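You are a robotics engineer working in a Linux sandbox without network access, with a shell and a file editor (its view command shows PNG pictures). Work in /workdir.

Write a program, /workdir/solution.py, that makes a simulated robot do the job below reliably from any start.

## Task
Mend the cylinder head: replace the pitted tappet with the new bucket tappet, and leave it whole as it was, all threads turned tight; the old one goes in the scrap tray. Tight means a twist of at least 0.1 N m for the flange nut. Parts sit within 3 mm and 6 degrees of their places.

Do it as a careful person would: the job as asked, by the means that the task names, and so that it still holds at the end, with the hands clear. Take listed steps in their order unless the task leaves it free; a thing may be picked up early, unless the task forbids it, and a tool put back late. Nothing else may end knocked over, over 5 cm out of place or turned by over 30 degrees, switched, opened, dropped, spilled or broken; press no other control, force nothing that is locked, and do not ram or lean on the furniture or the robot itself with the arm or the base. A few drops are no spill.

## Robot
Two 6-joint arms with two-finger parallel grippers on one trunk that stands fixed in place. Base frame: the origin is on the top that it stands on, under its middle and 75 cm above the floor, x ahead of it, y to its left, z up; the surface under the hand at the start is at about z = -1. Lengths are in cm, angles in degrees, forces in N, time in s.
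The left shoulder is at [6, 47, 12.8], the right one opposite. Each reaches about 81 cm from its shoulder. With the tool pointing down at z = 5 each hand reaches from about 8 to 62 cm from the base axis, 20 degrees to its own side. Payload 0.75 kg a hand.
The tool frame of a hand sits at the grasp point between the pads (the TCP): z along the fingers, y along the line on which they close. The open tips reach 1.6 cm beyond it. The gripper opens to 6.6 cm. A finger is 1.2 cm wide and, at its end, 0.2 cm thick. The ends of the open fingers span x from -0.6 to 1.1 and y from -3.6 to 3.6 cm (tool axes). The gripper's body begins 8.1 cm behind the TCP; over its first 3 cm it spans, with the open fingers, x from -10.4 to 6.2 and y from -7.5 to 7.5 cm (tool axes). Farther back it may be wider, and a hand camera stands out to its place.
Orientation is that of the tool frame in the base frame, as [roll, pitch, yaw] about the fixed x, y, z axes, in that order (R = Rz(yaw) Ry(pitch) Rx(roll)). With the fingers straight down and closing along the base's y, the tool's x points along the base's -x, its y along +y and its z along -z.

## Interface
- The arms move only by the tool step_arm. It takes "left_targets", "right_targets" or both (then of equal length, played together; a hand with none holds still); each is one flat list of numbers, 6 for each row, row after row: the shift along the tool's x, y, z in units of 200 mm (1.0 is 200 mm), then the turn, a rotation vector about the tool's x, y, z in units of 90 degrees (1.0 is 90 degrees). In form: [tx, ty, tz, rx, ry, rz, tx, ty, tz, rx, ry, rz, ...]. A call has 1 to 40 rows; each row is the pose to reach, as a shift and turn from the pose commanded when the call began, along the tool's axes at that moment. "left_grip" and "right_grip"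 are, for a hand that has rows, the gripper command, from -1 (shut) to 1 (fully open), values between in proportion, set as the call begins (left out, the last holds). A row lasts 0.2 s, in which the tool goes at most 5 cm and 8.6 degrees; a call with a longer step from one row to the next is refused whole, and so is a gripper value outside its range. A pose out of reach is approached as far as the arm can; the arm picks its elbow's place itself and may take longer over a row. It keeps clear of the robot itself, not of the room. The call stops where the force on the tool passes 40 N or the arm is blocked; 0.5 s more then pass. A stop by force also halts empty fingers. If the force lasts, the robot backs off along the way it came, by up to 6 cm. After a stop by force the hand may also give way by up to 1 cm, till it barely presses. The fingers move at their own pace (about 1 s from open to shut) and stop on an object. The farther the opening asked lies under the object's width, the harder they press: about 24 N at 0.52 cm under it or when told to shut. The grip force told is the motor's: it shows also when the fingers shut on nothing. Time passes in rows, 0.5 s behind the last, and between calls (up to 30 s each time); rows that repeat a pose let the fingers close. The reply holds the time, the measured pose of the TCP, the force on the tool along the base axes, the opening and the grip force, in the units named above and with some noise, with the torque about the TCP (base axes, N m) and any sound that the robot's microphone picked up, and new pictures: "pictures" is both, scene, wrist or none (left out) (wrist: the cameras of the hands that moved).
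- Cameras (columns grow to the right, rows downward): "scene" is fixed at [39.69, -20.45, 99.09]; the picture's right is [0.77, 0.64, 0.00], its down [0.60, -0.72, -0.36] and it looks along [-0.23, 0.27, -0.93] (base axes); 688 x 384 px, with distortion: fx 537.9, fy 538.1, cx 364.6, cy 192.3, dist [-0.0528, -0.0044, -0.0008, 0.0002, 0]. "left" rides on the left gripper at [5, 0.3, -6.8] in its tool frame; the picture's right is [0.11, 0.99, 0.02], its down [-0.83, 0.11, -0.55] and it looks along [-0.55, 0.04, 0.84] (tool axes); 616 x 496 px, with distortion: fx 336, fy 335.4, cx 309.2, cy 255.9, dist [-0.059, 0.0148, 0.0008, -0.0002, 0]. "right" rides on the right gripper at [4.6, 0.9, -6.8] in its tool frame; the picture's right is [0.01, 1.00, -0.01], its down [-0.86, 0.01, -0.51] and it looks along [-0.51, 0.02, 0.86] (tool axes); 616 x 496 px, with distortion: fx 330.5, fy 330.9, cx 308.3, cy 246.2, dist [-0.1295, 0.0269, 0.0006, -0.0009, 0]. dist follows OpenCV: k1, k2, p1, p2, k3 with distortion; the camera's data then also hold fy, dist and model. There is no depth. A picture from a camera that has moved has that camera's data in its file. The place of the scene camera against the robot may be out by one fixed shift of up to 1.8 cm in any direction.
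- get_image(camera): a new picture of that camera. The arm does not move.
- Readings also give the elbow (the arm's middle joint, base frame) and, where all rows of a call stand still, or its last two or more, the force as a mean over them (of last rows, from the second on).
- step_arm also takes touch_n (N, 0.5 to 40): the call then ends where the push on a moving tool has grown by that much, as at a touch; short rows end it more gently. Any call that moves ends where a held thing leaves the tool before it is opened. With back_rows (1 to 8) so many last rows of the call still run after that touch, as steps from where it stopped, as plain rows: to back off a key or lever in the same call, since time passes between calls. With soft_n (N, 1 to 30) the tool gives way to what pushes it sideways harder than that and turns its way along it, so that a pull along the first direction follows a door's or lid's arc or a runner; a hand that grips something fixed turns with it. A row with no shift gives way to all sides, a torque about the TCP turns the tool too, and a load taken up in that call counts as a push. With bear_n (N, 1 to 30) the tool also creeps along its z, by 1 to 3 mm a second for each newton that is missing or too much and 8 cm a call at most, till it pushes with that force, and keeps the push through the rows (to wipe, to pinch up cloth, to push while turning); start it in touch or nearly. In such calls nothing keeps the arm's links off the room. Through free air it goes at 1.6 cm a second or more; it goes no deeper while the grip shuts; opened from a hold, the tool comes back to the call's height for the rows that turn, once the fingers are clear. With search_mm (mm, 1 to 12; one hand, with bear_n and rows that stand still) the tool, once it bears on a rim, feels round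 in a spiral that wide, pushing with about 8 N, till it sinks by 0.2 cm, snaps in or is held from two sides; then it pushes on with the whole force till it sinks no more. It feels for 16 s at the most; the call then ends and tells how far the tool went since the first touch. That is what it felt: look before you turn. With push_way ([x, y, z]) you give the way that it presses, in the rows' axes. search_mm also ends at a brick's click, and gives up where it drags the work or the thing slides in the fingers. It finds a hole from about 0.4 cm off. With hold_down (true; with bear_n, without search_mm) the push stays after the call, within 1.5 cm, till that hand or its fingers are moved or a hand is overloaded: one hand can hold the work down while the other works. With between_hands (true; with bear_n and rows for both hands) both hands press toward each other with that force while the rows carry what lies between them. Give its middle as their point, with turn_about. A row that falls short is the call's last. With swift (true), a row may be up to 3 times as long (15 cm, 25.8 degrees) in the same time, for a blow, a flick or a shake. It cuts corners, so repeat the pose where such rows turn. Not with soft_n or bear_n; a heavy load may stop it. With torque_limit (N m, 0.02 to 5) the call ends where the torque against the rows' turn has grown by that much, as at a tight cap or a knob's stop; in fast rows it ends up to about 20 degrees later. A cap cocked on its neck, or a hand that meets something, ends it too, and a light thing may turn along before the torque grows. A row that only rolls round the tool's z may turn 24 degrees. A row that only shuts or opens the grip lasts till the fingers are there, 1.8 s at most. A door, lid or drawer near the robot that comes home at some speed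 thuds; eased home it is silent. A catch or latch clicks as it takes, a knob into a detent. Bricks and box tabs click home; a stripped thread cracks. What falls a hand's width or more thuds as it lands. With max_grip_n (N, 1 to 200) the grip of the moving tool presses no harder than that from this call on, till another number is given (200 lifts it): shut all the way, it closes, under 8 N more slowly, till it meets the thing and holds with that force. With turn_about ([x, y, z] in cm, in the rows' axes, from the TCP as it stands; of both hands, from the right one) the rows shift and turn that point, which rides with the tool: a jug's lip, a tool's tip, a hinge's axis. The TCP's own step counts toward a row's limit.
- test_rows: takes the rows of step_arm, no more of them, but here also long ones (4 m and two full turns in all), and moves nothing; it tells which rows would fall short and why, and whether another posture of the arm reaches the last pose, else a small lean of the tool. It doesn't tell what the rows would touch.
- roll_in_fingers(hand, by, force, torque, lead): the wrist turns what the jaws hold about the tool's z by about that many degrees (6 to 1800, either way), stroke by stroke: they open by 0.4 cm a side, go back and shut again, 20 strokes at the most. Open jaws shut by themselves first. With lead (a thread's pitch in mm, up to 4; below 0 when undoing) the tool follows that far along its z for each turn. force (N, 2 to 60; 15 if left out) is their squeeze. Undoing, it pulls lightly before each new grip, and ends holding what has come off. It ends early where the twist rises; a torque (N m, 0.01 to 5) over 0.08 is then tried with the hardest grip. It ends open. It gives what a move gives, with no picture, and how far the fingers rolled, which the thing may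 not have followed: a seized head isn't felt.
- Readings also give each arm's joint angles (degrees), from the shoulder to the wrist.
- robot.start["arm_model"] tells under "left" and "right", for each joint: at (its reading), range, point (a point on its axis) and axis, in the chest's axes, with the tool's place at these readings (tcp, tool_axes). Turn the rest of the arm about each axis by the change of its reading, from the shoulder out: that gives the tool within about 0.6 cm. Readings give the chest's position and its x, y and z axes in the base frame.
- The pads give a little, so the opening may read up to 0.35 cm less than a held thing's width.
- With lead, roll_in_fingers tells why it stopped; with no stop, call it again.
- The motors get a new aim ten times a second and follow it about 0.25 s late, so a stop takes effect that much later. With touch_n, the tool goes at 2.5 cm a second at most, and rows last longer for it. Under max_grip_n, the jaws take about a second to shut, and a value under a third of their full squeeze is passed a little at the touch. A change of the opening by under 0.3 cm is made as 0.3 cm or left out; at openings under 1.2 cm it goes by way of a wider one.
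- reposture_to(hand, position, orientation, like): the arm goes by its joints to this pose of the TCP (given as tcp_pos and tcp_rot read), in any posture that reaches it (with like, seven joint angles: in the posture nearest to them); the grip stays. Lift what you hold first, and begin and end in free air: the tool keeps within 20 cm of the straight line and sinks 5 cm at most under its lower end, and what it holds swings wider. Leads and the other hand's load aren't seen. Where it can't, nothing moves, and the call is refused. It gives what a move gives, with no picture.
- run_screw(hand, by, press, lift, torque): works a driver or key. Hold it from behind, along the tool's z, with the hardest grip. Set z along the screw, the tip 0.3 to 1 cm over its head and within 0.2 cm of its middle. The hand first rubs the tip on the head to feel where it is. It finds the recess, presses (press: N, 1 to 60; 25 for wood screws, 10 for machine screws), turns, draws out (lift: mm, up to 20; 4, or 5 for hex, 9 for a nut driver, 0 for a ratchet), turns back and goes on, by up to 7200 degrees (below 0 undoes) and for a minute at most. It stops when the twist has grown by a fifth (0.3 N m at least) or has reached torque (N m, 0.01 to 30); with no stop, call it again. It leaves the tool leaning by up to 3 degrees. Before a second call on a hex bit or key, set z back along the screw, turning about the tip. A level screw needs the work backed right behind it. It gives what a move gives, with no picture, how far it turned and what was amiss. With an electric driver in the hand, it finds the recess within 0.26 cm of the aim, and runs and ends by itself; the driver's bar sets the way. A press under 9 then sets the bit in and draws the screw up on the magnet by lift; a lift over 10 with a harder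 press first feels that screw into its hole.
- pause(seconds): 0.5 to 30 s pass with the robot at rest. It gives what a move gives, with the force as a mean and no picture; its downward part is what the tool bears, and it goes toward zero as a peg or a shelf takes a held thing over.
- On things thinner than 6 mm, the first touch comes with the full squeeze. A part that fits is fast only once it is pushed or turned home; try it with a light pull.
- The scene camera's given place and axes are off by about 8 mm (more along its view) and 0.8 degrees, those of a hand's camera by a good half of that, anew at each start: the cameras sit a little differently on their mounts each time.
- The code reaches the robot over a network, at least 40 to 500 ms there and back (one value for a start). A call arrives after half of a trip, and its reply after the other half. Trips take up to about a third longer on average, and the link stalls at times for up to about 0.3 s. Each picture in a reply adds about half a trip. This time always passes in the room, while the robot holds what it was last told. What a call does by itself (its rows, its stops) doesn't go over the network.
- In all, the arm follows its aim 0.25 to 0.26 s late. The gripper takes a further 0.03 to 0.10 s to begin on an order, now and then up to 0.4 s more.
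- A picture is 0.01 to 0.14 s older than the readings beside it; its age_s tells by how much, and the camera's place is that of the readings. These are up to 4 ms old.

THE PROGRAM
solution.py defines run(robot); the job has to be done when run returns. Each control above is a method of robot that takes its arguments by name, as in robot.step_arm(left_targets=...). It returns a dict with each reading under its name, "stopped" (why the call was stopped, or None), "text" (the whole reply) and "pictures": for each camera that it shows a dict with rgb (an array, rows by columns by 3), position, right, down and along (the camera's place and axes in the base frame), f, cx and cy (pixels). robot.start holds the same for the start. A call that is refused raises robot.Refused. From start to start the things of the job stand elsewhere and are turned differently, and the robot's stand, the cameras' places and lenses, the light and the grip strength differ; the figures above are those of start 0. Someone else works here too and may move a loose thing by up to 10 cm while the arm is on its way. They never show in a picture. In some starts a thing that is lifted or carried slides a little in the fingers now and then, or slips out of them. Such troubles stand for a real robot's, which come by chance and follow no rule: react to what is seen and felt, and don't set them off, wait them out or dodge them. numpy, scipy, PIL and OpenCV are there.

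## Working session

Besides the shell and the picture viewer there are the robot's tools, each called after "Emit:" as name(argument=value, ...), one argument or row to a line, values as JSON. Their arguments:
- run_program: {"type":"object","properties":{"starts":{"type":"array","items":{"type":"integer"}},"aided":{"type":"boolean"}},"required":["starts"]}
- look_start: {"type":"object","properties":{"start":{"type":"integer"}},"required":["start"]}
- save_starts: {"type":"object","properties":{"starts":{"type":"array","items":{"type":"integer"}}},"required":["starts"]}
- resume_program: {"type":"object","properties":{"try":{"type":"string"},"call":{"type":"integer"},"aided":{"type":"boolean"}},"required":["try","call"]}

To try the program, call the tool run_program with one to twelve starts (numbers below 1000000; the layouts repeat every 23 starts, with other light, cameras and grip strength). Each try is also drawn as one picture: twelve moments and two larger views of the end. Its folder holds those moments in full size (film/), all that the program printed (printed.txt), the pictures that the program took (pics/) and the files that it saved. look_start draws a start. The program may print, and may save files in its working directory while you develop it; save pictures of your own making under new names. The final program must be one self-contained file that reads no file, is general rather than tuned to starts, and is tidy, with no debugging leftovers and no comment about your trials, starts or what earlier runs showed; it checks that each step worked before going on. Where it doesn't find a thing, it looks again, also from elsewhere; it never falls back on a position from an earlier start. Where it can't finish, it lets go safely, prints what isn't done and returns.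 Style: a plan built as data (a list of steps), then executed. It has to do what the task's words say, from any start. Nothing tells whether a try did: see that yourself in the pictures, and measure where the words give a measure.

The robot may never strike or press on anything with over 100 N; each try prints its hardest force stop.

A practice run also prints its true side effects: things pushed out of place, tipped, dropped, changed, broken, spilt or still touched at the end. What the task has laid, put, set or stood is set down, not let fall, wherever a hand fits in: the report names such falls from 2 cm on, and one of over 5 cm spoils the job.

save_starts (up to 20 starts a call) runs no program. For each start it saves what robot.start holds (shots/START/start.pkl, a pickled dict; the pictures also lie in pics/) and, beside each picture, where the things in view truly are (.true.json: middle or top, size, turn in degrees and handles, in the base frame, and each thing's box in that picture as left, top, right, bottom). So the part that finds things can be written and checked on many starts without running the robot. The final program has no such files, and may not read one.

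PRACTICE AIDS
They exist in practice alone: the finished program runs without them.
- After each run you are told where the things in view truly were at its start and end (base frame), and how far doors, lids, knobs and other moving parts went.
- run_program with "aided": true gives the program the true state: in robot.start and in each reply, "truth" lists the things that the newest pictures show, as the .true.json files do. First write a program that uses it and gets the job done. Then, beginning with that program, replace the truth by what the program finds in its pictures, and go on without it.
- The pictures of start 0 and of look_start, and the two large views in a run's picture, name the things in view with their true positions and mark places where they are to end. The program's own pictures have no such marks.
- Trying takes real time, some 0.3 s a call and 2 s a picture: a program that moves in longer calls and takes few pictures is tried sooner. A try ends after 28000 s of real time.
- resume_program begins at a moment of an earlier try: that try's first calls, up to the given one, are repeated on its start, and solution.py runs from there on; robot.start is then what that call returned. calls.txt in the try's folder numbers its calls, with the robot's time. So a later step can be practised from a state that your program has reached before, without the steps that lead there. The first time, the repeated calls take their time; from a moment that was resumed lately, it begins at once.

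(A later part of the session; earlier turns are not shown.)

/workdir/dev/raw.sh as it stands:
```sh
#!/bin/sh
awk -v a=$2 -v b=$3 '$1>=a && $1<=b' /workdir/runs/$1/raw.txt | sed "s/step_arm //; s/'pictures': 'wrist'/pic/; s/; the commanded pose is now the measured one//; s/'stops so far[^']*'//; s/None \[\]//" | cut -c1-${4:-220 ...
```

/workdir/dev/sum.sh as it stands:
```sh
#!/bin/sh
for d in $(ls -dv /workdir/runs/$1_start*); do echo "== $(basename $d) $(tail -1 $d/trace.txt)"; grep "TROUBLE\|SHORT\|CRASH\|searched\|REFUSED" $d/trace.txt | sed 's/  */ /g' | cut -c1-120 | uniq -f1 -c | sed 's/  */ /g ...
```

Emit:
run_program(
  starts=[23,24,25,26,27,28,29,30,31,32,33,34],
  aided=true,
)

```text
start 23: the program ran to its end; ended at 1743 s after 747 calls; force stops 0; side effects: none; picture: runs/025_start23/film.png
truly, at the start (base frame, cm): bucket tappet middle [13.3, -15.1, 7.9], turned 93.0 degrees; bucket tappet middle [12.9, -6.7, 7.9], turned 93.0 degrees; bucket tappet middle [29.9, 6.3, 0.3], turned 49.0 degrees; bucket tappet middle [12.5, 1.7, 7.9], turned 93.0 degrees; bucket tappet middle [12.4, 5.4, 7.9], turned 93.0 degrees; camshaft middle [12.9, -6.4, 10.8], turned 93.0 degrees; cam bearing cap middle [13.0, -9.1, 11.5], turned 93.0 degrees; cam bearing cap middle [12.6, -0.6, 11.5], turned 93.0 degrees; flange nut middle [15.1, -9.0, 13.2], turned -100.0 degrees; flange nut middle [10.9, -9.1, 13.1], turned -119.0 degrees; flange nut middle [14.7, -0.5, 13.0], turned 93.0 degrees; flange nut middle [10.5, -0.7, 13.0], turned 93.0 degrees; scrap tray top [8.6, 18.5, -0.6], turned 167.0 degrees; camshaft rest middle [24.3, -37.2, 1.1], turned 73.0 degrees; red scrap tray middle [8.6, 18.5, 0.3], turned -13.0 degrees
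truly, at the end (base frame, cm): bucket tappet middle [13.3, -15.1, 7.9], turned 93.0 degrees; bucket tappet middle [13.1, -11.4, 7.9], turned 93.0 degrees; bucket tappet middle [12.9, -6.7, 7.9], turned 93.0 degrees; bucket tappet middle [12.7, -3.1, 7.9], turned 148.0 degrees; bucket tappet middle [12.5, 1.7, 7.9], turned 93.0 degrees; bucket tappet middle [12.4, 5.4, 7.9], turned 93.0 degrees; camshaft middle [12.9, -6.4, 10.8], turned 93.0 degrees; cam bearing cap middle [13.0, -9.0, 11.5], turned 93.0 degrees; cam bearing cap middle [12.6, -0.6, 11.5], turned 92.0 degrees; flange nut middle [15.1, -9.0, 13.0], turned -156.0 degrees; flange nut middle [10.9, -9.1, 13.0], turned 140.0 degrees; flange nut middle [14.7, -0.5, 13.0], turned 143.0 degrees; flange nut middle [10.5, -0.7, 13.0], turned 141.0 degrees; pitted tappet middle [8.7, 18.3, 0.7], turned -19.0 degrees; scrap tray top [8.6, 18.4, -0.6], turned 167.0 degrees; camshaft rest middle [24.3, -37.2, 1.1], turned 73.0 degrees
The head is mended.

start 24: the program ran to its end; ended at 1844 s after 826 calls; force stops 0; side effects: none; picture: runs/025_start24/film.png
truly, at the start (base frame, cm): bucket tappet middle [16.7, 4.3, 9.0], turned -97.0 degrees; bucket tappet middle [16.3, 0.6, 9.0], turned -97.0 degrees; bucket tappet middle [15.3, -7.9, 9.0], turned -97.0 degrees; bucket tappet middle [14.7, -12.7, 9.0], turned -97.0 degrees; bucket tappet middle [16.8, -25.3, 1.2], turned 155.0 degrees; camshaft middle [15.7, -4.5, 12.0], turned -97.0 degrees; cam bearing cap middle [16.0, -1.8, 12.7], turned -97.0 degrees; cam bearing cap middle [15.0, -10.3, 12.7], turned -97.0 degrees; flange nut middle [13.9, -1.5, 14.3], turned 148.0 degrees; flange nut middle [18.1, -2.0, 14.5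], turned -166.0 degrees; flange nut middle [12.8, -10.1, 14.3], turned -97.0 degrees; flange nut middle [17.1, -10.6, 14.3], turned -97.0 degrees; scrap tray top [0.7, -25.6, 0.3], turned 59.0 degrees; cylinder head leaflet middle [43.4, -3.5, 13.2], turned -95.0 degrees; camshaft rest middle [7.3, 28.7, 2.1], turned -97.0 degrees; polish bottle middle [30.6, 81.8, 6.0], turned -97.0 degrees
truly, at the end (base frame, cm): bucket tappet middle [16.7, 4.3, 9.0], turned -97.0 degrees; bucket tappet middle [16.3, 0.6, 9.0], turned -97.0 degrees; bucket tappet middle [15.3, -7.9, 9.0], turned -97.0 degrees; bucket tappet middle [14.7, -12.7, 9.0], turned -97.0 degrees; camshaft middle [15.7, -4.4, 12.0], turned -97.0 degrees; cam bearing cap middle [16.0, -1.8, 12.7], turned -97.0 degrees; cam bearing cap middle [15.0, -10.3, 12.7], turned -97.0 degrees; flange nut middle [13.9, -1.5, 14.3], turned -13.0 degrees; flange nut middle [18.1, -2.0, 14.3], turned -10.0 degrees; flange nut middle [12.8, -10.1, 14.3], turned -72.0 degrees; flange nut middle [17.1, -10.6, 14.3], turned -13.0 degrees; pitted tappet middle [0.6, -25.5, 1.6], turned -165.0 degrees; scrap tray top [0.7, -25.5, 0.3], turned 59.0 degrees; camshaft rest middle [7.3, 28.7, 2.1], turned -97.0 degrees; red scrap tray middle [0.7, -25.5, 1.1], turned -121.0 degrees; cylinder head leaflet middle [43.3, -2.8, 13.2], turned -95.0 degrees
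The head is mended.

start 25: the program ran to its end; ended at 1844 s after 843 calls; force stops 0; side effects: none; picture: runs/025_start25/film.png
truly, at the start (base frame, cm): bucket tappet middle [1.6, -30.1, 0.6], turned -175.0 degrees; bucket tappet middle [15.2, 3.0, 8.0], turned -83.0 degrees; bucket tappet middle [16.1, -5.1, 8.0], turned -83.0 degrees; camshaft middle [15.7, -1.9, 10.8], turned -83.0 degrees; cam bearing cap middle [15.4, 0.7, 11.5], turned -83.0 degrees; cam bearing cap middle [16.4, -7.4, 11.5], turned -83.0 degrees; flange nut middle [13.4, 0.5, 13.0], turned -83.0 degrees; flange nut middle [17.4, 0.9, 13.0], turned -83.0 degrees; flange nut middle [14.3, -7.7, 13.0], turned 134.0 degrees; flange nut middle [18.4, -7.2, 13.2], turned -141.0 degrees; scrap tray top [21.6, -29.4, -0.2], turned 13.0 degrees; red scrap tray middle [21.6, -29.4, 0.6], turned -167.0 degrees
truly, at the end (base frame, cm): bucket tappet middle [14.8, 6.5, 8.0], turned 57.0 degrees; bucket tappet middle [15.2, 3.0, 8.0], turned -83.0 degrees; bucket tappet middle [15.7, -1.6, 8.0], turned -83.0 degrees; bucket tappet middle [16.1, -5.1, 8.0], turned -83.0 degrees; bucket tappet middle [16.6, -9.7, 8.0], turned -83.0 degrees; bucket tappet middle [17.1, -13.2, 8.0], turned -83.0 degrees; camshaft middle [15.7, -1.8, 10.8], turned -83.0 degrees; cam bearing cap middle [15.5, 0.7, 11.5], turned -83.0 degrees; cam bearing cap middle [16.4, -7.4, 11.5], turned -83.0 degrees; flange nut middle [13.4, 0.5, 13.0], turned -49.0 degrees; flange nut middle [17.4, 0.9, 13.0], turned -49.0 degrees; flange nut middle [14.3, -7.7, 13.0], turned 9.0 degrees; flange nut middle [18.4, -7.2, 13.0], turned 7.0 degrees; pitted tappet middle [21.8, -29.6, 1.0],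 turned 4.0 degrees; scrap tray top [21.6, -29.4, -0.2], turned 13.0 degrees; red scrap tray middle [21.6, -29.4, 0.6], turned -167.0 degrees
The head is mended.

start 26: the program ran to its end; ended at 1563 s after 676 calls; force stops 0; side effects: none; picture: runs/025_start26/film.png
truly, at the start (base frame, cm): bucket tappet middle [16.2, 3.9, 8.3], turned -98.0 degrees; bucket tappet middle [15.1, -4.8, 8.3], turned -98.0 degrees; bucket tappet middle [-8.1, -35.3, 0.3], turned 86.0 degrees; bucket tappet middle [13.4, -17.3, 8.3], turned -98.0 degrees; camshaft middle [15.0, -5.1, 11.4], turned -98.0 degrees; cam bearing cap middle [15.4, -2.4, 12.1], turned -98.0 degrees; cam bearing cap middle [14.3, -11.1, 12.1], turned -98.0 degrees; flange nut middle [13.2, -2.1, 13.7], turned 127.0 degrees; flange nut middle [17.6, -2.7, 13.7], turned -98.0 degrees; flange nut middle [12.1, -10.8, 13.7], turned 79.0 degrees; flange nut middle [16.4, -11.4, 13.8], turned -71.0 degrees; pitted tappet middle [13.9, -13.6, 8.3], turned -98.0 degrees; scrap tray top [16.2, -29.4, -0.6], turned -107.0 degrees; red scrap tray middle [16.2, -29.4, 0.2], turned 73.0 degrees; cylinder head leaflet middle [38.4, -3.5, 13.4], turned -96.0 degrees; shampoo bottle middle [38.4, 79.9, 5.1], turned -98.0 degrees
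truly, at the end (base frame, cm): bucket tappet middle [16.2, 3.9, 8.3], turned -98.0 degrees; bucket tappet middle [15.7, 0.1, 8.3], turned -98.0 degrees; bucket tappet middle [15.1, -4.8, 8.3], turned -98.0 degrees; bucket tappet middle [14.6, -8.6, 8.3], turned -98.0 degrees; bucket tappet middle [13.9, -13.5, 8.3], turned -105.0 degrees; bucket tappet middle [13.4, -17.3, 8.3], turned -98.0 degrees; camshaft middle [15.1, -5.0, 11.4], turned -98.0 degrees; cam bearing cap middle [15.4, -2.3, 12.1], turned -98.0 degrees; cam bearing cap middle [14.3, -11.0, 12.1], turned -98.0 degrees; flange nut middle [13.2, -2.1, 13.7], turned -46.0 degrees; flange nut middle [17.6, -2.7, 13.7], turned -104.0 degrees; flange nut middle [12.1, -10.8, 13.7], turned -44.0 degrees; flange nut middle [16.4, -11.4, 13.7], turned -104.0 degrees; pitted tappet middle [16.4, -29.0, 0.7], turned 5.0 degrees; scrap tray top [16.2, -29.4, -0.6], turned -107.0 degrees; red scrap tray middle [16.2, -29.4, 0.2], turned 73.0 degrees
The head is mended.

start 27: the program ran to its end; ended at 2243 s after 791 calls; force stops 0; side effects: none; picture: runs/025_start27/film.png
truly, at the start (base frame, cm): bucket tappet middle [16.8, 4.0, 9.0], turned -87.0 degrees; bucket tappet middle [17.0, 0.3, 9.0], turned -87.0 degrees; bucket tappet middle [17.3, -4.5, 9.0], turned -87.0 degrees; bucket tappet middle [2.1, -27.5, 1.2], turned 150.0 degrees; bucket tappet middle [17.9, -13.1, 9.0], turned -87.0 degrees; bucket tappet middle [18.1, -16.8, 9.0], turned -87.0 degrees; camshaft middle [17.4, -4.8, 11.9], turned -87.0 degrees; cam bearing cap middle [17.2, -2.1, 12.7], turned -87.0 degrees; cam bearing cap middle [17.7, -10.7, 12.7], turned -87.0 degrees; flange nut middle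 [15.0, -2.2, 14.4], turned 92.0 degrees; flange nut middle [19.3, -2.0, 14.3], turned -143.0 degrees; flange nut middle [15.6, -10.8, 14.4], turned 113.0 degrees; flange nut middle [19.8, -10.5, 14.4], turned -109.0 degrees; pitted tappet middle [17.6, -8.2, 9.0], turned -87.0 degrees; scrap tray top [21.2, -31.4, 0.3], turned 29.0 degrees; red scrap tray middle [21.2, -31.4, 1.2], turned -151.0 degrees
truly, at the end (base frame, cm): bucket tappet middle [16.8, 4.0, 9.0], turned -87.0 degrees; bucket tappet middle [17.0, 0.3, 9.0], turned -87.0 degrees; bucket tappet middle [17.3, -4.5, 9.0], turned -87.0 degrees; bucket tappet middle [17.6, -8.2, 9.0], turned -36.0 degrees; bucket tappet middle [17.9, -13.1, 9.0], turned -87.0 degrees; bucket tappet middle [18.1, -16.8, 9.0], turned -87.0 degrees; camshaft middle [17.6, -8.0, 11.9], turned 93.0 degrees; cam bearing cap middle [17.2, -2.1, 12.7], turned -87.0 degrees; cam bearing cap middle [17.7, -10.6, 12.7], turned -86.0 degrees; flange nut middle [15.0, -2.2, 14.2], turned 7.0 degrees; flange nut middle [19.3, -2.0, 14.2], turned 7.0 degrees; flange nut middle [15.6, -10.8, 14.2], turned 3.0 degrees; flange nut middle [19.8, -10.5, 14.2], turned -54.0 degrees; pitted tappet middle [21.4, -31.2, 1.6], turned 175.0 degrees; scrap tray top [21.3, -31.2, 0.3], turned 30.0 degrees; red scrap tray middle [21.3, -31.2, 1.2], turned -150.0 degrees
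The head is mended.

start 28: the program ran to its end; ended at 1630 s after 667 calls; force stops 0; side effects: none; picture: runs/025_start28/film.png
truly, at the start (base frame, cm): bucket tappet middle [14.9, 6.4, 8.6], turned -87.0 degrees; bucket tappet middle [15.1, 2.7, 8.6], turned -87.0 degrees; bucket tappet middle [15.6, -5.9, 8.6], turned -87.0 degrees; bucket tappet middle [5.4, -27.7, 0.8], turned -157.0 degrees; bucket tappet middle [16.1, -14.4, 8.6], turned -87.0 degrees; camshaft middle [15.4, -2.5, 11.5], turned -87.0 degrees; cam bearing cap middle [15.3, 0.3, 12.2], turned -87.0 degrees; cam bearing cap middle [15.8, -8.3, 12.2], turned -87.0 degrees; flange nut middle [13.1, 0.1, 13.8], turned -126.0 degrees; flange nut middle [17.4, 0.4, 13.7], turned -87.0 degrees; flange nut middle [13.6, -8.4, 13.8], turned 18.0 degrees; flange nut middle [17.9, -8.2, 13.9], turned 76.0 degrees; red scrap tray middle [17.6, -30.4, 0.7], turned -90.0 degrees
truly, at the end (base frame, cm): bucket tappet middle [14.9, 6.4, 8.6], turned -87.0 degrees; bucket tappet middle [15.1, 2.7, 8.6], turned -87.0 degrees; bucket tappet middle [15.6, -5.9, 8.6], turned -87.0 degrees; bucket tappet middle [16.1, -14.4, 8.6], turned -87.0 degrees; camshaft middle [15.4, -2.4, 11.5], turned -87.0 degrees; cam bearing cap middle [15.3, 0.2, 12.2], turned -87.0 degrees; cam bearing cap middle [15.7, -8.3, 12.2], turned -87.0 degrees; flange nut middle [13.1, 0.1, 13.7], turned 131.0 degrees; flange nut middle [17.4, 0.4, 13.7], turned 8.0 degrees; flange nut middle [13.6, -8.4, 13.7], turned 125.0 degrees; flange nut middle [17.9, -8.2, 13.7], turned -173.0 degrees; pitted tappet middle [17.8, -30.5, 1.2], turned 10.0 degrees; scrap tray top [17.6, -30.4, -0.1],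 turned 90.0 degrees; red scrap tray middle [17.6, -30.4, 0.7], turned -90.0 degrees; camshaft rest middle [4.2, 28.7, 1.6], turned -132.0 degrees; cylinder head leaflet middle [41.0, -4.2, 11.9], turned -83.0 degrees
The head is mended.

start 29: the program ran to its end; ended at 2064 s after 834 calls; force stops 0; side effects: none; picture: runs/025_start29/film.png
truly, at the start (base frame, cm): 
truly, at the end (base frame, cm): 
The head is mended.

start 30: the program ran to its end; ended at 1877 s after 767 calls; force stops 0; side effects: none; picture: runs/025_start30/film.png
truly, at the start (base frame, cm): bucket tappet middle [14.1, -3.4, 8.2], turned 98.0 degrees; bucket tappet middle [13.6, 0.1, 8.2], turned 98.0 degrees; bucket tappet middle [27.9, -1.0, 0.8], turned -153.0 degrees; bucket tappet middle [12.4, 8.3, 8.2], turned 98.0 degrees; camshaft middle [14.0, -3.1, 11.0], turned 98.0 degrees; cam bearing cap middle [14.4, -5.7, 11.7], turned 98.0 degrees; cam bearing cap middle [13.3, 2.4, 11.7], turned 98.0 degrees; flange nut middle [16.4, -5.4, 13.3], turned -180.0 degrees; flange nut middle [12.4, -6.0, 13.2], turned 98.0 degrees; flange nut middle [15.3, 2.7, 13.2], turned 98.0 degrees; flange nut middle [11.2, 2.2, 13.3], turned 16.0 degrees; pitted tappet middle [12.9, 4.8, 8.2], turned 98.0 degrees; scrap tray top [8.5, 24.7, -0.1], turned 86.0 degrees; red scrap tray middle [8.5, 24.7, 0.8], turned -94.0 degrees; camshaft rest middle [34.1, -34.0, 1.6], turned 99.0 degrees
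truly, at the end (base frame, cm): bucket tappet middle [15.2, -11.5, 8.2], turned 98.0 degrees; bucket tappet middle [14.7, -8.0, 8.2], turned 98.0 degrees; bucket tappet middle [14.1, -3.4, 8.2], turned 98.0 degrees; bucket tappet middle [13.6, 0.1, 8.2], turned 98.0 degrees; bucket tappet middle [12.9, 4.8, 8.2], turned -178.0 degrees; bucket tappet middle [12.4, 8.3, 8.2], turned 98.0 degrees; camshaft middle [14.0, -3.0, 11.0], turned 98.0 degrees; cam bearing cap middle [14.4, -5.6, 11.7], turned 98.0 degrees; cam bearing cap middle [13.3, 2.4, 11.7], turned 98.0 degrees; flange nut middle [16.4, -5.4, 13.2], turned -171.0 degrees; flange nut middle [12.4, -6.0, 13.2], turned -115.0 degrees; flange nut middle [15.3, 2.7, 13.2], turned 128.0 degrees; flange nut middle [11.2, 2.2, 13.2], turned -173.0 degrees; pitted tappet middle [8.4, 24.7, 1.2], turned 71.0 degrees; scrap tray top [8.5, 24.6, -0.1], turned 86.0 degrees; camshaft rest middle [34.1, -34.0, 1.6], turned 99.0 degrees
The head is mended.

start 31: the program ran to its end; ended at 1503 s after 654 calls; force stops 0; side effects: none; picture: runs/025_start31/film.png
truly, at the start (base frame, cm): bucket tappet middle [15.2, -14.2, 9.0], turned 85.0 degrees; bucket tappet middle [15.5, -10.5, 9.0], turned 85.0 degrees; bucket tappet middle [16.2, -1.7, 9.0], turned 85.0 degrees; bucket tappet middle [24.2, -2.1, 1.1], turned 38.0 degrees; bucket tappet middle [16.9, 7.0, 9.0], turned 85.0 degrees; camshaft middle [15.9, -5.2, 12.0], turned 85.0 degrees; cam bearing cap middle [15.7, -8.0, 12.8], turned 85.0 degrees; cam bearing cap middle [16.4, 0.7, 12.8], turned 85.0 degrees; flange nut middle [17.9, -8.2, 14.3], turned 85.0 degrees; flange nut middle [13.5, -7.8, 14.3], turned 85.0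 degrees; flange nut middle [18.6, 0.6, 14.5], turned -55.0 degrees; flange nut middle [14.2, 0.9, 14.4], turned -37.0 degrees; scrap tray top [28.7, 19.0, 0.2], turned 22.0 degrees; red scrap tray middle [28.7, 19.0, 1.0], turned -158.0 degrees; camshaft rest middle [29.8, -29.0, 1.8], turned 98.0 degrees
truly, at the end (base frame, cm): bucket tappet middle [15.2, -14.2, 9.0], turned 85.0 degrees; bucket tappet middle [15.5, -10.5, 9.0], turned 85.0 degrees; bucket tappet middle [16.2, -1.7, 9.0], turned 85.0 degrees; bucket tappet middle [16.9, 7.0, 9.0], turned 85.0 degrees; camshaft middle [15.9, -5.1, 12.0], turned 85.0 degrees; cam bearing cap middle [15.7, -7.9, 12.8], turned 85.0 degrees; cam bearing cap middle [16.4, 0.7, 12.8], turned 85.0 degrees; flange nut middle [17.9, -8.2, 14.3], turned 96.0 degrees; flange nut middle [13.5, -7.8, 14.3], turned 95.0 degrees; flange nut middle [18.6, 0.6, 14.3], turned -142.0 degrees; flange nut middle [14.2, 0.9, 14.3], turned -25.0 degrees; pitted tappet middle [28.5, 18.7, 1.5], turned 34.0 degrees; scrap tray top [28.8, 19.0, 0.2], turned 22.0 degrees; camshaft rest middle [29.8, -29.0, 1.8], turned 98.0 degrees; red scrap tray middle [28.8, 19.0, 1.0], turned -158.0 degrees
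The head is mended.

start 32: the program ran to its end; ended at 1557 s after 621 calls; force stops 1, the hardest at 40 N; side effects: none; picture: runs/025_start32/film.png
truly, at the start (base frame, cm): bucket tappet middle [14.1, 5.8, 8.5], turned -84.0 degrees; bucket tappet middle [14.4, 2.2, 8.5], turned -84.0 degrees; bucket tappet middle [6.4, -29.6, 0.9], turned 144.0 degrees; bucket tappet middle [15.3, -6.2, 8.5], turned -84.0 degrees; bucket tappet middle [16.2, -14.6, 8.5], turned -84.0 degrees; camshaft middle [15.0, -2.9, 11.4], turned -84.0 degrees; cam bearing cap middle [14.7, -0.2, 12.2], turned -84.0 degrees; cam bearing cap middle [15.6, -8.6, 12.2], turned -84.0 degrees; flange nut middle [12.6, -0.4, 13.9], turned -144.0 degrees; flange nut middle [16.8, 0.0, 13.9], turned -126.0 degrees; flange nut middle [13.5, -8.8, 13.9], turned -80.0 degrees; flange nut middle [17.7, -8.4, 13.8], turned 100.0 degrees; scrap tray top [21.2, -29.4, 0.0], turned -148.0 degrees; red scrap tray middle [21.2, -29.4, 0.8], turned 32.0 degrees; cylinder head leaflet middle [42.9, 3.4, 13.9], turned -76.0 degrees
truly, at the end (base frame, cm): bucket tappet middle [14.1, 5.8, 8.6], turned -84.0 degrees; bucket tappet middle [14.4, 2.2, 8.5], turned -84.0 degrees; bucket tappet middle [15.3, -6.2, 8.5], turned -84.0 degrees; bucket tappet middle [16.2, -14.6, 8.5], turned -84.0 degrees; camshaft middle [15.0, -2.7, 11.4], turned -84.0 degrees; cam bearing cap middle [14.7, -0.2, 12.2], turned -84.0 degrees; cam bearing cap middle [29.1, -39.0, 0.5], turned -84.0 degrees; flange nut middle [28.8, -20.9, 0.3], turned 66.0 degrees; flange nut middle [4.7, -23.0, 0.3], turned 53.0 degrees; flange nut middle [33.4, -27.2, 0.3], turned 99.0 degrees; flange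 nut middle [32.9, -33.0, 0.3], turned 39.0 degrees; pitted tappet middle [21.4, -29.1, 1.3], turned -179.0 degrees; scrap tray top [21.3, -29.4, 0.0], turned -148.0 degrees; red scrap tray middle [21.3, -29.4, 0.8], turned 32.0 degrees; cylinder head leaflet middle [42.9, 3.4, 13.9], turned -76.0 degrees
Not done: put the second bearing cap back (the second bearing cap has turned in the fingers); screw the first nut on; screw the second nut on; screw the third nut on; screw the fourth nut on; turn the first nut tight; turn the second nut tight; turn the third nut tight; turn the fourth nut tight.

start 33: the program ran to its end; ended at 1644 s after 701 calls; force stops 0; side effects: none; picture: runs/025_start33/film.png
truly, at the start (base frame, cm): bucket tappet middle [5.8, -20.1, 0.8], turned 156.0 degrees; bucket tappet middle [14.5, 0.2, 8.5], turned -87.0 degrees; bucket tappet middle [14.9, -8.3, 8.5], turned -87.0 degrees; bucket tappet middle [15.4, -16.8, 8.5], turned -87.0 degrees; camshaft middle [14.7, -5.0, 11.4], turned -87.0 degrees; cam bearing cap middle [14.6, -2.3, 12.2], turned -87.0 degrees; cam bearing cap middle [15.0, -10.7, 12.2], turned -87.0 degrees; flange nut middle [12.5, -2.4, 13.7], turned -87.0 degrees; flange nut middle [16.7, -2.1, 13.7], turned 15.0 degrees; flange nut middle [12.9, -10.8, 13.9], turned -125.0 degrees; flange nut middle [17.2, -10.6, 13.9], turned -130.0 degrees; pitted tappet middle [14.3, 3.8, 8.5], turned -87.0 degrees; cylinder head leaflet middle [44.1, -13.9, 13.5], turned -95.0 degrees; red scrap tray middle [17.6, -28.3, 0.7], turned -141.0 degrees
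truly, at the end (base frame, cm): bucket tappet middle [14.3, 3.9, 8.5], turned 92.0 degrees; bucket tappet middle [14.5, 0.2, 8.5], turned -87.0 degrees; bucket tappet middle [14.9, -8.3, 8.5], turned -87.0 degrees; bucket tappet middle [15.4, -16.8, 8.5], turned -87.0 degrees; camshaft middle [14.7, -4.9, 11.4], turned -87.0 degrees; cam bearing cap middle [14.5, -2.2, 12.2], turned -87.0 degrees; cam bearing cap middle [15.0, -10.7, 12.2], turned -87.0 degrees; flange nut middle [12.5, -2.4, 13.7], turned 1.0 degrees; flange nut middle [16.7, -2.1, 13.7], turned -1.0 degrees; flange nut middle [12.9, -10.8, 13.7], turned -60.0 degrees; flange nut middle [17.2, -10.6, 13.7], turned -120.0 degrees; pitted tappet middle [17.9, -28.4, 1.2], turned -16.0 degrees; scrap tray top [17.6, -28.3, -0.1], turned 39.0 degrees; red scrap tray middle [17.6, -28.3, 0.7], turned -141.0 degrees; cylinder head leaflet middle [49.7, -17.2, 13.5], turned -84.0 degrees
The head is mended.

start 34: the program ran to its end; ended at 1895 s after 762 calls; force stops 0; side effects: none; picture: runs/025_start34/film.png
truly, at the start (base frame, cm): 
truly, at the end (base frame, cm): 
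The head is mended.
```

```bash
cd /workdir; sh dev/sum.sh 025 12; cat dev/tr.sh; grep -n "camshaft" runs/025_start27/trace.txt | sed 's/  */ /g' | cut -c1-220 | head -50
```

```text
== 025_start23 [747] END cpu 87.16
== 025_start24 [826] END cpu 91.34
 1 [80] TROUBLE the fingers came off the first nut
 1 [148] TROUBLE the fingers came off the second nut
 1 [242] TROUBLE the fingers came off the fourth nut
== 025_start25 [843] END cpu 82.43
== 025_start26 [676] END cpu 97.5
== 025_start27 [791] END cpu 240.64
 1 [280] TROUBLE the camshaft slipped out of the fingers
 1 [318] searched [-0.04 -0.03 0.56] stopped in row 2 (right hand): it sank and bears again, or is held from two sides; the
 1 [321] TROUBLE the new tappet has turned in the fingers
 1 [345] TROUBLE the new tappet does not sit in its place
 1 [403] TROUBLE the second bearing cap is no longer where it was
== 025_start28 [667] END cpu 77.6
== 025_start29 [834] END cpu 94.04
 1 [339] TROUBLE the camshaft slipped out of the fingers
 1 [406] searched [ 0.03 -0.11 0.01] None
 1 [412] TROUBLE the first bearing cap is no longer where it was
== 025_start30 [767] END cpu 77.22
 1 [93] TROUBLE the fingers came off the second nut
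 1 [356] searched [-0.04 -0.05 -0.04] stopped in row 2 (left hand): it sank and bears again, or is held from two sides; the
 1 [504] TROUBLE the second nut slipped out of the fingers
 1 [505] SHORT [ 0.12 -0.11 1.86] None
 1 [505] TROUBLE the right hand does not get where it should
== 025_start31 [654] END cpu 81.1
== 025_start32 [621] END cpu 123.18
 1 [355] searched [-0.11 0.25 -0.29] stopped in row 2 (right hand): it sank and bears again, or is held from two sides; the
 1 [376] SHORT [-2.08 1.96 -0.34] stopped in row 37 (right hand): the force on the tool passed its limit at 40 N (the readi
 1 [377] TROUBLE the right hand does not get where it should
 4 [401] TROUBLE the first bearing cap has turned in the fingers
 1 [456] TROUBLE the first bearing cap slipped out of the fingers
 2 [467] TROUBLE the first bearing cap has turned in the fingers
 8 [518] TROUBLE the second bearing cap has turned in the fingers
 force stops at 376
== 025_start33 [701] END cpu 106.22
 1 [236] TROUBLE the first bearing cap slipped out of the fingers
 1 [313] searched [-0.05 0.1 0.03] stopped in row 2 (right hand): it sank and bears again, or is held from two sides; the c
 1 [360] TROUBLE the second bearing cap slipped out of the fingers
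== 025_start34 [762] END cpu 75.97
#!/bin/sh
# tr.sh run from to
grep -v " look \|  tray \[" /workdir/runs/$1/trace.txt | awk -F'[][]' -v a=$2 -v b=$3 '$2>=a && $2<=b' | sed 's/  */ /g; s/\[ /[/g' | cut -c1-${4:-185}
170:[270] STEP take the camshaft off and lay it aside
171:[270] take_out camshaft right cost 0.0 yaw 94.13 lean 0.0
174:[277] hold camshaft home [ 0. -0.01 0.03] tilt 0.9 ERR [ 0.01 0.06 -0.05] 1 ttilt 1 score 0.63 slid [ 0.01 0.01 -0.03] [-0.85 0.16 0.11]
175:[278] hold camshaft home [ 0.09 -0.09 1.2 ] tilt 6.1 ERR [-0.01 0.05 0.04] 0 ttilt 6 score 0.57 slid [ 0.06 -0.01 0.09] [ 0.07 4.91 -0.45]
176:[278] free_place camshaft [ 42. -55. 1.83] -145.53 tilt 0.0 room 3.46 cost 0.29
178:[280] TROUBLE the camshaft slipped out of the fingers
179:[280] STEP take the camshaft off and lay it aside
180:[285] candidate camshaft 0.14 [ 25.18 -61.87 0.23] 0.0
181:[285] candidate camshaft 0.0 [ 27.58 -59.17 0.23] 0.0
182:[286] recognise camshaft at [ 25.95 -60.36 1.98] tilt 4.7 ERR [-0.23 -0.15 -0.17] 1 ttilt 6 scores [(4, 0.56), (5, 0.56)]
184:[287] verdict camshaft at [ 23.68 -62.53 1.93] tilt 6.0 ERR [ 2.2 1.57 -1.04] -179 ttilt 6 scores [(6, 194, 0.6), (6, 193, 0.6)]
273:[360] STEP put the camshaft back
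274:[360] fetch camshaft right cost 0.0 yaw -135.91 lean 0.0
276:[362] sight camshaft at [ 23.71 -62.48 1.92] tilt 5.5 ERR [-2.83 0.14 -0.09] -179 ttilt 6 score 0.57 moved [ 0.03 0.05 -0. ]
277:[363] sight camshaft at [ 23.75 -62.46 1.92] tilt 6.4 ERR [-2.79 0.14 -0.1 ] -179 ttilt 6 score 0.55 moved [0.04 0.02 0.01]
278:[368] hold camshaft at [ 23.69 -62.4 1.9 ] tilt 4.5 ERR [-2.78 0.06 -0.04] -180 ttilt 5 score 0.62 slid [0.01 0.01 0.04] [-1.94 -0.05 0.25]
280:[371] hold camshaft home [-0.41 -0.02 4.29] tilt 15.8 ERR [-2.98 0.07 -0.94] 180 ttilt 18 score 0.47 slid [-0.11 -0.01 0.39] [ -1.07 -18.09 -0.23]
281:[373] hold camshaft home [0.08 0.08 1.48] tilt 1.2 ERR [-3.08 0.06 -0.98] -180 ttilt 9 score 0.52 slid [ 0. 0.01 -0. ] [-0.97 0.2 -0.24]
282:[374] hover camshaft [-0.05 -0.03 -0.05] 0.33
285:[377] hold camshaft home [ 0.06 -0.03 0.06] tilt 0.5 ERR [-3. -0.02 -0.91] -180 ttilt 6 score 0.55 slid [ 0.01 -0. -0.03] [-0.82 0.25 -0.21]
287:[380] seated camshaft home [ 0.11 -0.03 0.02] tilt 3.5 ERR [-2.93 0.06 -0.96] -179 ttilt 5 score 0.58
```

```bash
cd /workdir; sh dev/tr.sh 025_start27 277 287; sh dev/raw.sh 025_start27 277 281 330; echo; sh dev/tr.sh 025_start27 300 360
```

```text
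[277] hold camshaft home [0. -0.01 0.03] tilt 0.9 ERR [0.01 0.06 -0.05] 1 ttilt 1 score 0.63 slid [0.01 0.01 -0.03] [-0.85 0.16 0.11]
[278] hold camshaft home [0.09 -0.09 1.2 ] tilt 6.1 ERR [-0.01 0.05 0.04] 0 ttilt 6 score 0.57 slid [0.06 -0.01 0.09] [0.07 4.91 -0.45]
[278] free_place camshaft [42. -55. 1.83] -145.53 tilt 0.0 room 3.46 cost 0.29
[278] route right [42.01 -54.98 8.65] 34.14 cost 0.26 top 29.65 43
[280] TROUBLE the camshaft slipped out of the fingers
[280] STEP take the camshaft off and lay it aside
[285] candidate camshaft 0.14 [25.18 -61.87 0.23] 0.0
[285] candidate camshaft 0.0 [27.58 -59.17 0.23] 0.0
[286] recognise camshaft at [25.95 -60.36 1.98] tilt 4.7 ERR [-0.23 -0.15 -0.17] 1 ttilt 6 scores [(4, 0.56), (5, 0.56)]
[286] route right [22.68 -72.21 14.84] 80.0 cost 0.0 top 18.21 17
[287] verdict camshaft at [23.68 -62.53 1.93] tilt 6.0 ERR [2.2 1.57 -1.04] -179 ttilt 6 scores [(6, 194, 0.6), (6, 193, 0.6)]
[287] STEP find the pitted tappet
[287] route right [16.66 -5.14 22.51] 80.0 cost 0.09 top 22.51 44
277 right {'right_grip': -1.0, pic} 767.5 [18.14, -6.92, 12.5] [-179.3, -3.3, -85.4] [-1.0, -1.8, 0.7] [-0.38, 0.16, -0.06] 2.11 23.4 
278 right {pic} 771.1 [18.07, -6.94, 13.77] [-179.6, -4.2, -85.5] [-0.6, 0.0, -15.4] [0.31, -0.13, -0.06] 2.11 22.2 
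279 right {} 781.7 [42.38, -53.78, 27.91] [176.7, 1.6, -143.8] [20.3, -2.9, 4.6] [-0.15, 0.48, -0.05] 2.11 23.2 
280 right {pic} 783.0 [42.16, -53.7, 28.51] [177.4, 2.3, -143.7] [5.1, -1.1, 4.9] [0.14, 0.21, 0.07] 0.0 18.2 stopped in row 1 (right hand): the held thing left the tool ['heard: thud, thud', 'stopped in row 1 (right hand): the held thing left the tool; the commanded pose is now the measured one']
281 right {'right_grip': 1.0, pic} 786.2 [40.45, -54.85, 19.88] [179.0, -13.5, -139.8] [3.7, -0.2, 4.0] [0.12, 0.23, -0.01] 6.57 0.1 

[302] sight pitted tappet at [21.82 -30.91 1.76] tilt 0.0 ERR [-0.12 0.05 0.05] ttilt 0 score 0.77 moved [0.06 -0.02 0.02]
[302] STEP fit the new tappet in place of the pitted tappet
[302] fetch new tappet right cost 0.09 yaw -20.03 lean 5.0
[302] route right [2.96 -27.37 7.54] -20.03 cost 0.05 top 12.04 16
[303] sight new tappet at [2.42 -27.38 1.46] tilt 0.0 ERR [-0.04 0.06 -0.06] ttilt 0 score 0.73 moved [-0.19 -0.13 -0.01]
[303] route right [2.74 -27.57 5.11] -31.43 cost 0.09 top 7.43 7
[304] sight new tappet at [2.4 -27.37 1.39] tilt 0.0 ERR [-0.01 0.05 0.02] ttilt 0 score 0.7 moved [-0.02 0. -0.07]
[308] hold new tappet at [2.41 -27.44 1.33] tilt 0.3 ERR [-0.12 0.12 0.06] ttilt 0 score 0.72 slid [-0.04 0.01 0.05] [0.1 0.26 -0.01]
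[309] route right [17.62 -7.41 19.59] 93.91 cost 0.1 top 19.59 31
[310] hold new tappet home [-0.42 -0.04 7.91] tilt 0.5 ERR [0.02 0.01 0.01] ttilt 1 score 0.74 slid [0.01 0. -0.03] [-0.03 -0.47 -0.03]
[311] hold new tappet home [-0.26 0.21 1.56] tilt 0.7 ERR [0.06 0.07 -0.04] ttilt 1 score 0.67 slid [0.01 0. -0.01] [-0.43 -0.45 -0.06]
[316] hover new tappet [-0.05 0. 0. ] 0.17
[317] press [-0.07 -0.02 0.21] [-0.5 5.2 18.3] None
[318] searched [-0.04 -0.03 0.56] stopped in row 2 (right hand): it sank and bears again, or is held from two sides; the commanded pose is now the measured one
[319] press [-0.05 -0.02 0.54] [-0.2 0.7 22. ] None
[320] hold new tappet home [0.36 -0.04 1.25] tilt 8.2 ERR [0.11 0.06 -0.04] ttilt 9 score 0.57 slid [0.44 0. -0.68] [0.29 -7.51 0.33]
[320] route right [17.62 -7.3 18.73] 94.15 cost 0.04 top 18.73 8
[321] hold new tappet home [0. 0.07 8.2 ] tilt 1.8 ERR [0. 0.09 -0.08] ttilt 1 score 0.73 slid [-0. -0. 0.] [-0.7 -1.73 -0.19]
[321] TROUBLE the new tappet has turned in the fingers
[321] STEP fit the new tappet in place of the pitted tappet
[321] free_place new tappet [6. -11. 2.75] 154.24 tilt 0.0 room 4.21 cost 0.22
[321] route right [5.68 -11.63 8.76] -115.75 cost 0.07 top 19.76 39
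[323] hold new tappet at [5.75 -11.02 7.28] tilt 3.8 ERR [-0.02 0.04 0.02] ttilt 1 score 0.76 slid [-0.01 -0.01 0.08] [0.28 -3.56 -0.09]
[325] press [-0. 0.26 -0.1 ] [-0.5 0.8 11.4] None
[328] sight new tappet at [6.02 -10.63 1.38] tilt 0.0 ERR [-0.05 0.02 0.01] ttilt 0 score 0.86 moved [0.02 0.11 -0.02]
[328] fetch new tappet right cost 0.16 yaw -119.28 lean 16.0
[329] sight new tappet at [6.07 -10.62 1.38] tilt 0.0 ERR [-0.01 0.06 0.02] ttilt 0 score 0.81 moved [0.05 0.01 -0. ]
[329] route right [5.61 -10.88 4.99] -150.29 cost 0.17 top 7.21 11
[330] sight new tappet at [6.04 -10.61 1.31] tilt 0.0 ERR [-0.02 0.03 0.1 ] ttilt 0 score 0.69 moved [-0.03 0.01 -0.07]
[335] hold new tappet at [5.92 -10.55 1.14] tilt 3.3 ERR [-0.15 -0.06 0.23] ttilt 0 score 0.66 slid [-0.08 -0.03 0.16] [1.28 -2.78 0.91]
[336] route right [17.41 -7.12 19.49] 110.12 cost 0.28 top 20.17 30
[337] hold new tappet home [-0.29 -0.15 8.63] tilt 0.8 ERR [-0.03 -0.01 -0.02] ttilt 3 score 0.73 slid [0.12 0.04 -0.15] [0.12 1.1 0.08]
[338] hold new tappet home [-0.17 0.06 1.72] tilt 0.7 ERR [-0.05 -0.01 -0.02] ttilt 3 score 0.67 slid [0.03 -0. -0.04] [-0.28 -0.82 -0.1 ]
[339] hover new tappet [-0. -0.02 -0.14] 0.52
[340] press [0.01 0.08 -0.33] [1.2 8. 4.3] None
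[341] press [0.02 0.08 0.1 ] [1.2 6.1 12.1] None
[342] hold new tappet home [-0.09 0.03 0.12] tilt 0.3 ERR [-0.03 0. -0.12] ttilt 2 score 0.68 slid [0.01 0. -0.02] [-0.63 0.36 -0.23]
[345] seated new tappet home [0.01 0. 0.3 ] tilt 1.0 ERR [0.11 0.03 -0.26] ttilt 0 score 0.71
[345] TROUBLE the new tappet does not sit in its place
[345] STEP fit the new tappet in place of the pitted tappet
[345] take_out new tappet right cost 0.0 yaw 94.1 lean 0.97
[345] route right [17.63 -7.72 17.56] 94.1 cost 0.02 top 17.56 11
[349] hold new tappet home [0.06 -0.04 -0.02] tilt 5.0 ERR [-0.02 -0.03 0.03] ttilt 0 score 0.62 slid [0.06 0.01 0.32] [-0.02 -5.01 0.04]
[350] hold new tappet home [0.09 -0.04 2.44] tilt 2.4 ERR [0.07 -0.01 -0.02] ttilt 2 score 0.68 slid [-0.04 -0. -0.04] [-1.13 2.17 -0.12]
[351] hold new tappet home [-0.21 -0.04 2.12] tilt 0.8 ERR [0.04 -0.01 0. ] ttilt 1 score 0.65 slid [0. -0. 0.] [0.52 0.84 0.04]
[354] hover new tappet [-0.04 0.03 -0. ] 0.23
[355] press [0.05 0.01 -0.34] [-1. 3.7 6.5] None
[356] press [0.02 0.04 -0.03] [1.4 6.4 15.7] None
[357] hold new tappet home [-0.02 0.02 -0.01] tilt 1.2 ERR [-0.02 0.02 0.03] ttilt 0 score 0.75 slid [0.01 -0. -0.06] [0.49 -0.81 0.06]
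[360] seated new tappet home [-0. 0.02 -0. ] tilt 0.5 ERR [0.03 0.01 0.02] ttilt 0 score 0.8
[360] STEP put the camshaft back
[360] fetch camshaft right cost 0.0 yaw -135.91 lean 0.0
[360] route right [24.69 -61.61 6.38] -135.91 cost 0.12 top 23.38 56
```

```bash
cd /workdir; sh dev/tr.sh 025_start29 325 350; sh dev/raw.sh 025_start29 336 340 330; grep camshaft runs/025_start29/trace.txt | tail -12 | sed 's/  */ /g' | cut -c1-170; echo;  sh dev/tr.sh 025_start33 228 245; sh dev/raw.sh 025_start33 234 236 330;  sh dev/raw.sh 025_start33 358 360 330
```

```text
[327] sight second bearing cap at [27.93 -32.95 0.06] tilt 0.0 score 0.85 moved [-0.03 0. 0.02]
[327] STEP take the camshaft off and lay it aside
[327] take_out camshaft right cost 0.0 yaw 86.9 lean 0.0
[327] route right [16.44 -7.02 15.77] 86.9 cost 0.07 top 15.97 21
[337] hold camshaft home [0.06 0.05 0.03] tilt 0.8 score 0.68 slid [0.06 -0.01 -0.03] [-0.78 -0.08 -0.22]
[338] hold camshaft home [0.1 0.13 1.51] tilt 2.1 score 0.67 slid [0.03 0.01 -0.02] [-0.59 0.11 0.04]
[338] free_place camshaft [36. -37. 0.8] -138.35 tilt 0.0 room 3.35 cost 0.19
[338] route right [36.04 -36.94 7.29] 41.49 cost 0.06 top 16.29 23
[339] TROUBLE the camshaft slipped out of the fingers
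[339] STEP take the camshaft off and lay it aside
[340] seated camshaft home [0.11 0.01 0.04] tilt 1.5 score 0.66
[340] take_out camshaft right cost 0.0 yaw 86.9 lean 0.0
[348] hold camshaft home [0.08 0.06 0.01] tilt 0.1 score 0.68 slid [0.08 -0.01 -0.01] [0.11 -0. -0.12]
[349] hold camshaft home [0.17 -0.04 1.42] tilt 1.6 score 0.68 slid [0.01 0.01 -0.01] [0.28 0.36 0.12]
[349] free_place camshaft [36. -37. 0.8] -138.04 tilt 0.0 room 3.3 cost 0.19
[349] route right [36.1 -36.91 7.5 ] 41.96 cost 0.07 top 18.5 25
[350] hold camshaft at [36.92 -35.63 6.68] tilt 2.1 score 0.7 slid [0. -0. -0.01] [0.25 0.16 -0.03]
336 right {} 814.7 [16.61, -7.29, 10.93] [-178.7, -1.6, -91.6] [-0.1, 3.7, 2.2] [0.32, -0.06, -0.06] 2.3 0.1 
337 right {'right_grip': -1.0, pic} 815.8 [16.63, -7.29, 10.93] [-178.7, -1.6, -91.7] [-0.2, -0.4, 4.0] [0.27, -0.17, -0.09] 1.94 32.1 
338 right {pic} 819.3 [16.73, -7.3, 12.4] [-178.9, -2.9, -92.1] [0.0, 1.1, -14.3] [0.26, -0.04, 0.01] 1.94 32.2 
339 right {pic} 822.8 [17.61, -7.9, 16.91] [-178.4, -1.4, -92.9] [-3.5, -12.5, -6.0] [0.36, -0.09, 0.07] 0.0 25.2 stopped in row 6 (right hand): the held thing left the tool ['stopped in row 6 (right hand): the held thing left the tool; the commanded pose is now the measured one']
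340 right {'right_grip': 1.0, pic} 825.6 [16.77, -6.83, 15.6] [-178.7, -12.8, -99.3] [-2.9, -15.1, -5.0] [0.37, -0.18, 0.05] 6.57 0.2 
[350] hold camshaft at [ 36.92 -35.63 6.68] tilt 2.1 score 0.7 slid [ 0. -0. -0.01] [ 0.25 0.16 -0.03]
[355] sight camshaft at [ 37.16 -35.97 1. ] tilt 2.6 score 0.71 moved [-0.04 -0.01 -0. ]
[388] STEP put the camshaft back
[388] fetch camshaft right cost 0.0 yaw 42.33 lean 0.0
[389] sight camshaft at [ 37.16 -35.98 1.01] tilt 2.4 score 0.7 moved [-0. -0.01 0. ]
[390] sight camshaft at [ 37.14 -35.99 1.05] tilt 2.8 score 0.71 moved [-0.02 -0.02 0.04]
[395] hold camshaft at [ 37.17 -36.08 0.97] tilt 2.5 score 0.66 slid [ 0.03 -0.01 0.09] [-4.89 -0.33 -0.03]
[397] hold camshaft home [0.1 0.03 4.97] tilt 1.4 score 0.67 slid [ 0.05 0.01 -0.05] [-2.28 0.08 0. ]
[398] hold camshaft home [0.13 0.15 0.78] tilt 1.6 score 0.66 slid [ 0.03 0. -0.04] [ 0.39 0.13 -0.05]
[404] hover camshaft [-0.04 0.02 0.03] 0.39
[408] hold camshaft home [0.1 0.04 0.01] tilt 1.4 score 0.6 slid [ 0.01 -0. -0. ] [-2.73 1.87 0.3 ]
[411] seated camshaft home [ 0.13 -0. 0.01] tilt 1.1 score 0.69

[230] sight fourth nut at [34.15 -44.96 0.2 ] tilt 0.0 ERR [0.24 0.01 0.2 ] 0 ttilt 0 score 0.75 moved [-0.01 0.01 0.02]
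[230] STEP take the first bearing cap off and lay it aside
[230] take_out first bearing cap right cost 0.0 yaw 93.75 lean 0.0
[230] route right [15.04 -1.62 17. ] 93.75 cost 0.13 top 20.14 38
[235] hold first bearing cap home [-0.01 0.06 -0.04] tilt 0.8 score 0.6 slid [-0.01 -0. 0.04] [0.14 -0.57 -0.44]
[236] TROUBLE the first bearing cap slipped out of the fingers
[236] STEP take the first bearing cap off and lay it aside
[236] route right [12.49 -2.73 19.43] -160.0 cost 0.01 top 19.43 26
[237] seated first bearing cap home [0.02 -0. 0.05] tilt 1.3 score 0.85
[237] take_out first bearing cap right cost 0.0 yaw 93.75 lean 0.0
[237] route right [15.04 -1.62 17. ] 93.75 cost 0.01 top 20.04 26
[241] hold first bearing cap home [0.01 0.04 -0.02] tilt 0.1 score 0.6 slid [0.01 -0.01 0.02] [-0.03 -0.06 -0.65]
[242] hold first bearing cap home [0.08 0.02 3.45] tilt 1.1 score 0.77 slid [0.02 0. 0. ] [-0.18 0.49 0.5 ]
[242] free_place first bearing cap [30. -51. 1.52] -85.94 tilt 0.0 room 4.31 cost 0.25
[242] route right [29.97 -50.67 7.91] 93.9 cost 0.11 top 18.91 39
[244] hold first bearing cap at [30.14 -50.99 6.51] tilt 0.7 ERR [0.31 0.05 0.08] 0 ttilt 1 score 0.81 slid [0.01 -0. 0.23] [-0.01 -0.4 0.02]
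234 right {} 568.0 [15.4, -2.58, 13.93] [-178.2, -2.4, -84.0] [0.0, 3.3, 6.6] [-0.39, 0.18, -0.05] 6.6 0.0 
235 right {'right_grip': -1.0, pic} 569.6 [15.38, -2.57, 13.88] [-178.1, -2.5, -83.7] [1.8, 8.3, 12.3] [-0.35, 0.18, -0.03] 5.75 32.6 
236 right {pic} 574.3 [15.31, -2.6, 17.53] [-178.4, -2.9, -83.9] [-0.2, 8.1, 4.7] [-0.39, 0.01, -0.03] 0.0 23.5 stopped in row 15 (right hand): the held thing left the tool ['stopped in row 15 (right hand): the held thing left the tool; the commanded pose is now the measured one']
358 right {} 913.8 [38.85, -49.08, 1.77] [177.8, -1.2, -82.8] [3.2, -0.6, 5.8] [0.11, 0.42, -0.05] 6.6 0.1 
359 right {'right_grip': -1.0, pic} 915.4 [38.84, -49.08, 1.76] [177.8, -1.2, -82.8] [-1.9, -0.4, 5.7] [0.03, -0.03, 0.0] 5.78 32.7 
360 right {} 918.0 [38.97, -49.17, 4.15] [178.2, -1.5, -82.8] [-3.4, 0.9, 0.6] [0.03, -0.07, 0.01] 0.0 25.6 stopped in row 5 (right hand): the held thing left the tool ['stopped in row 5 (right hand): the held thing left the tool; the commanded pose is now the measured one']
```

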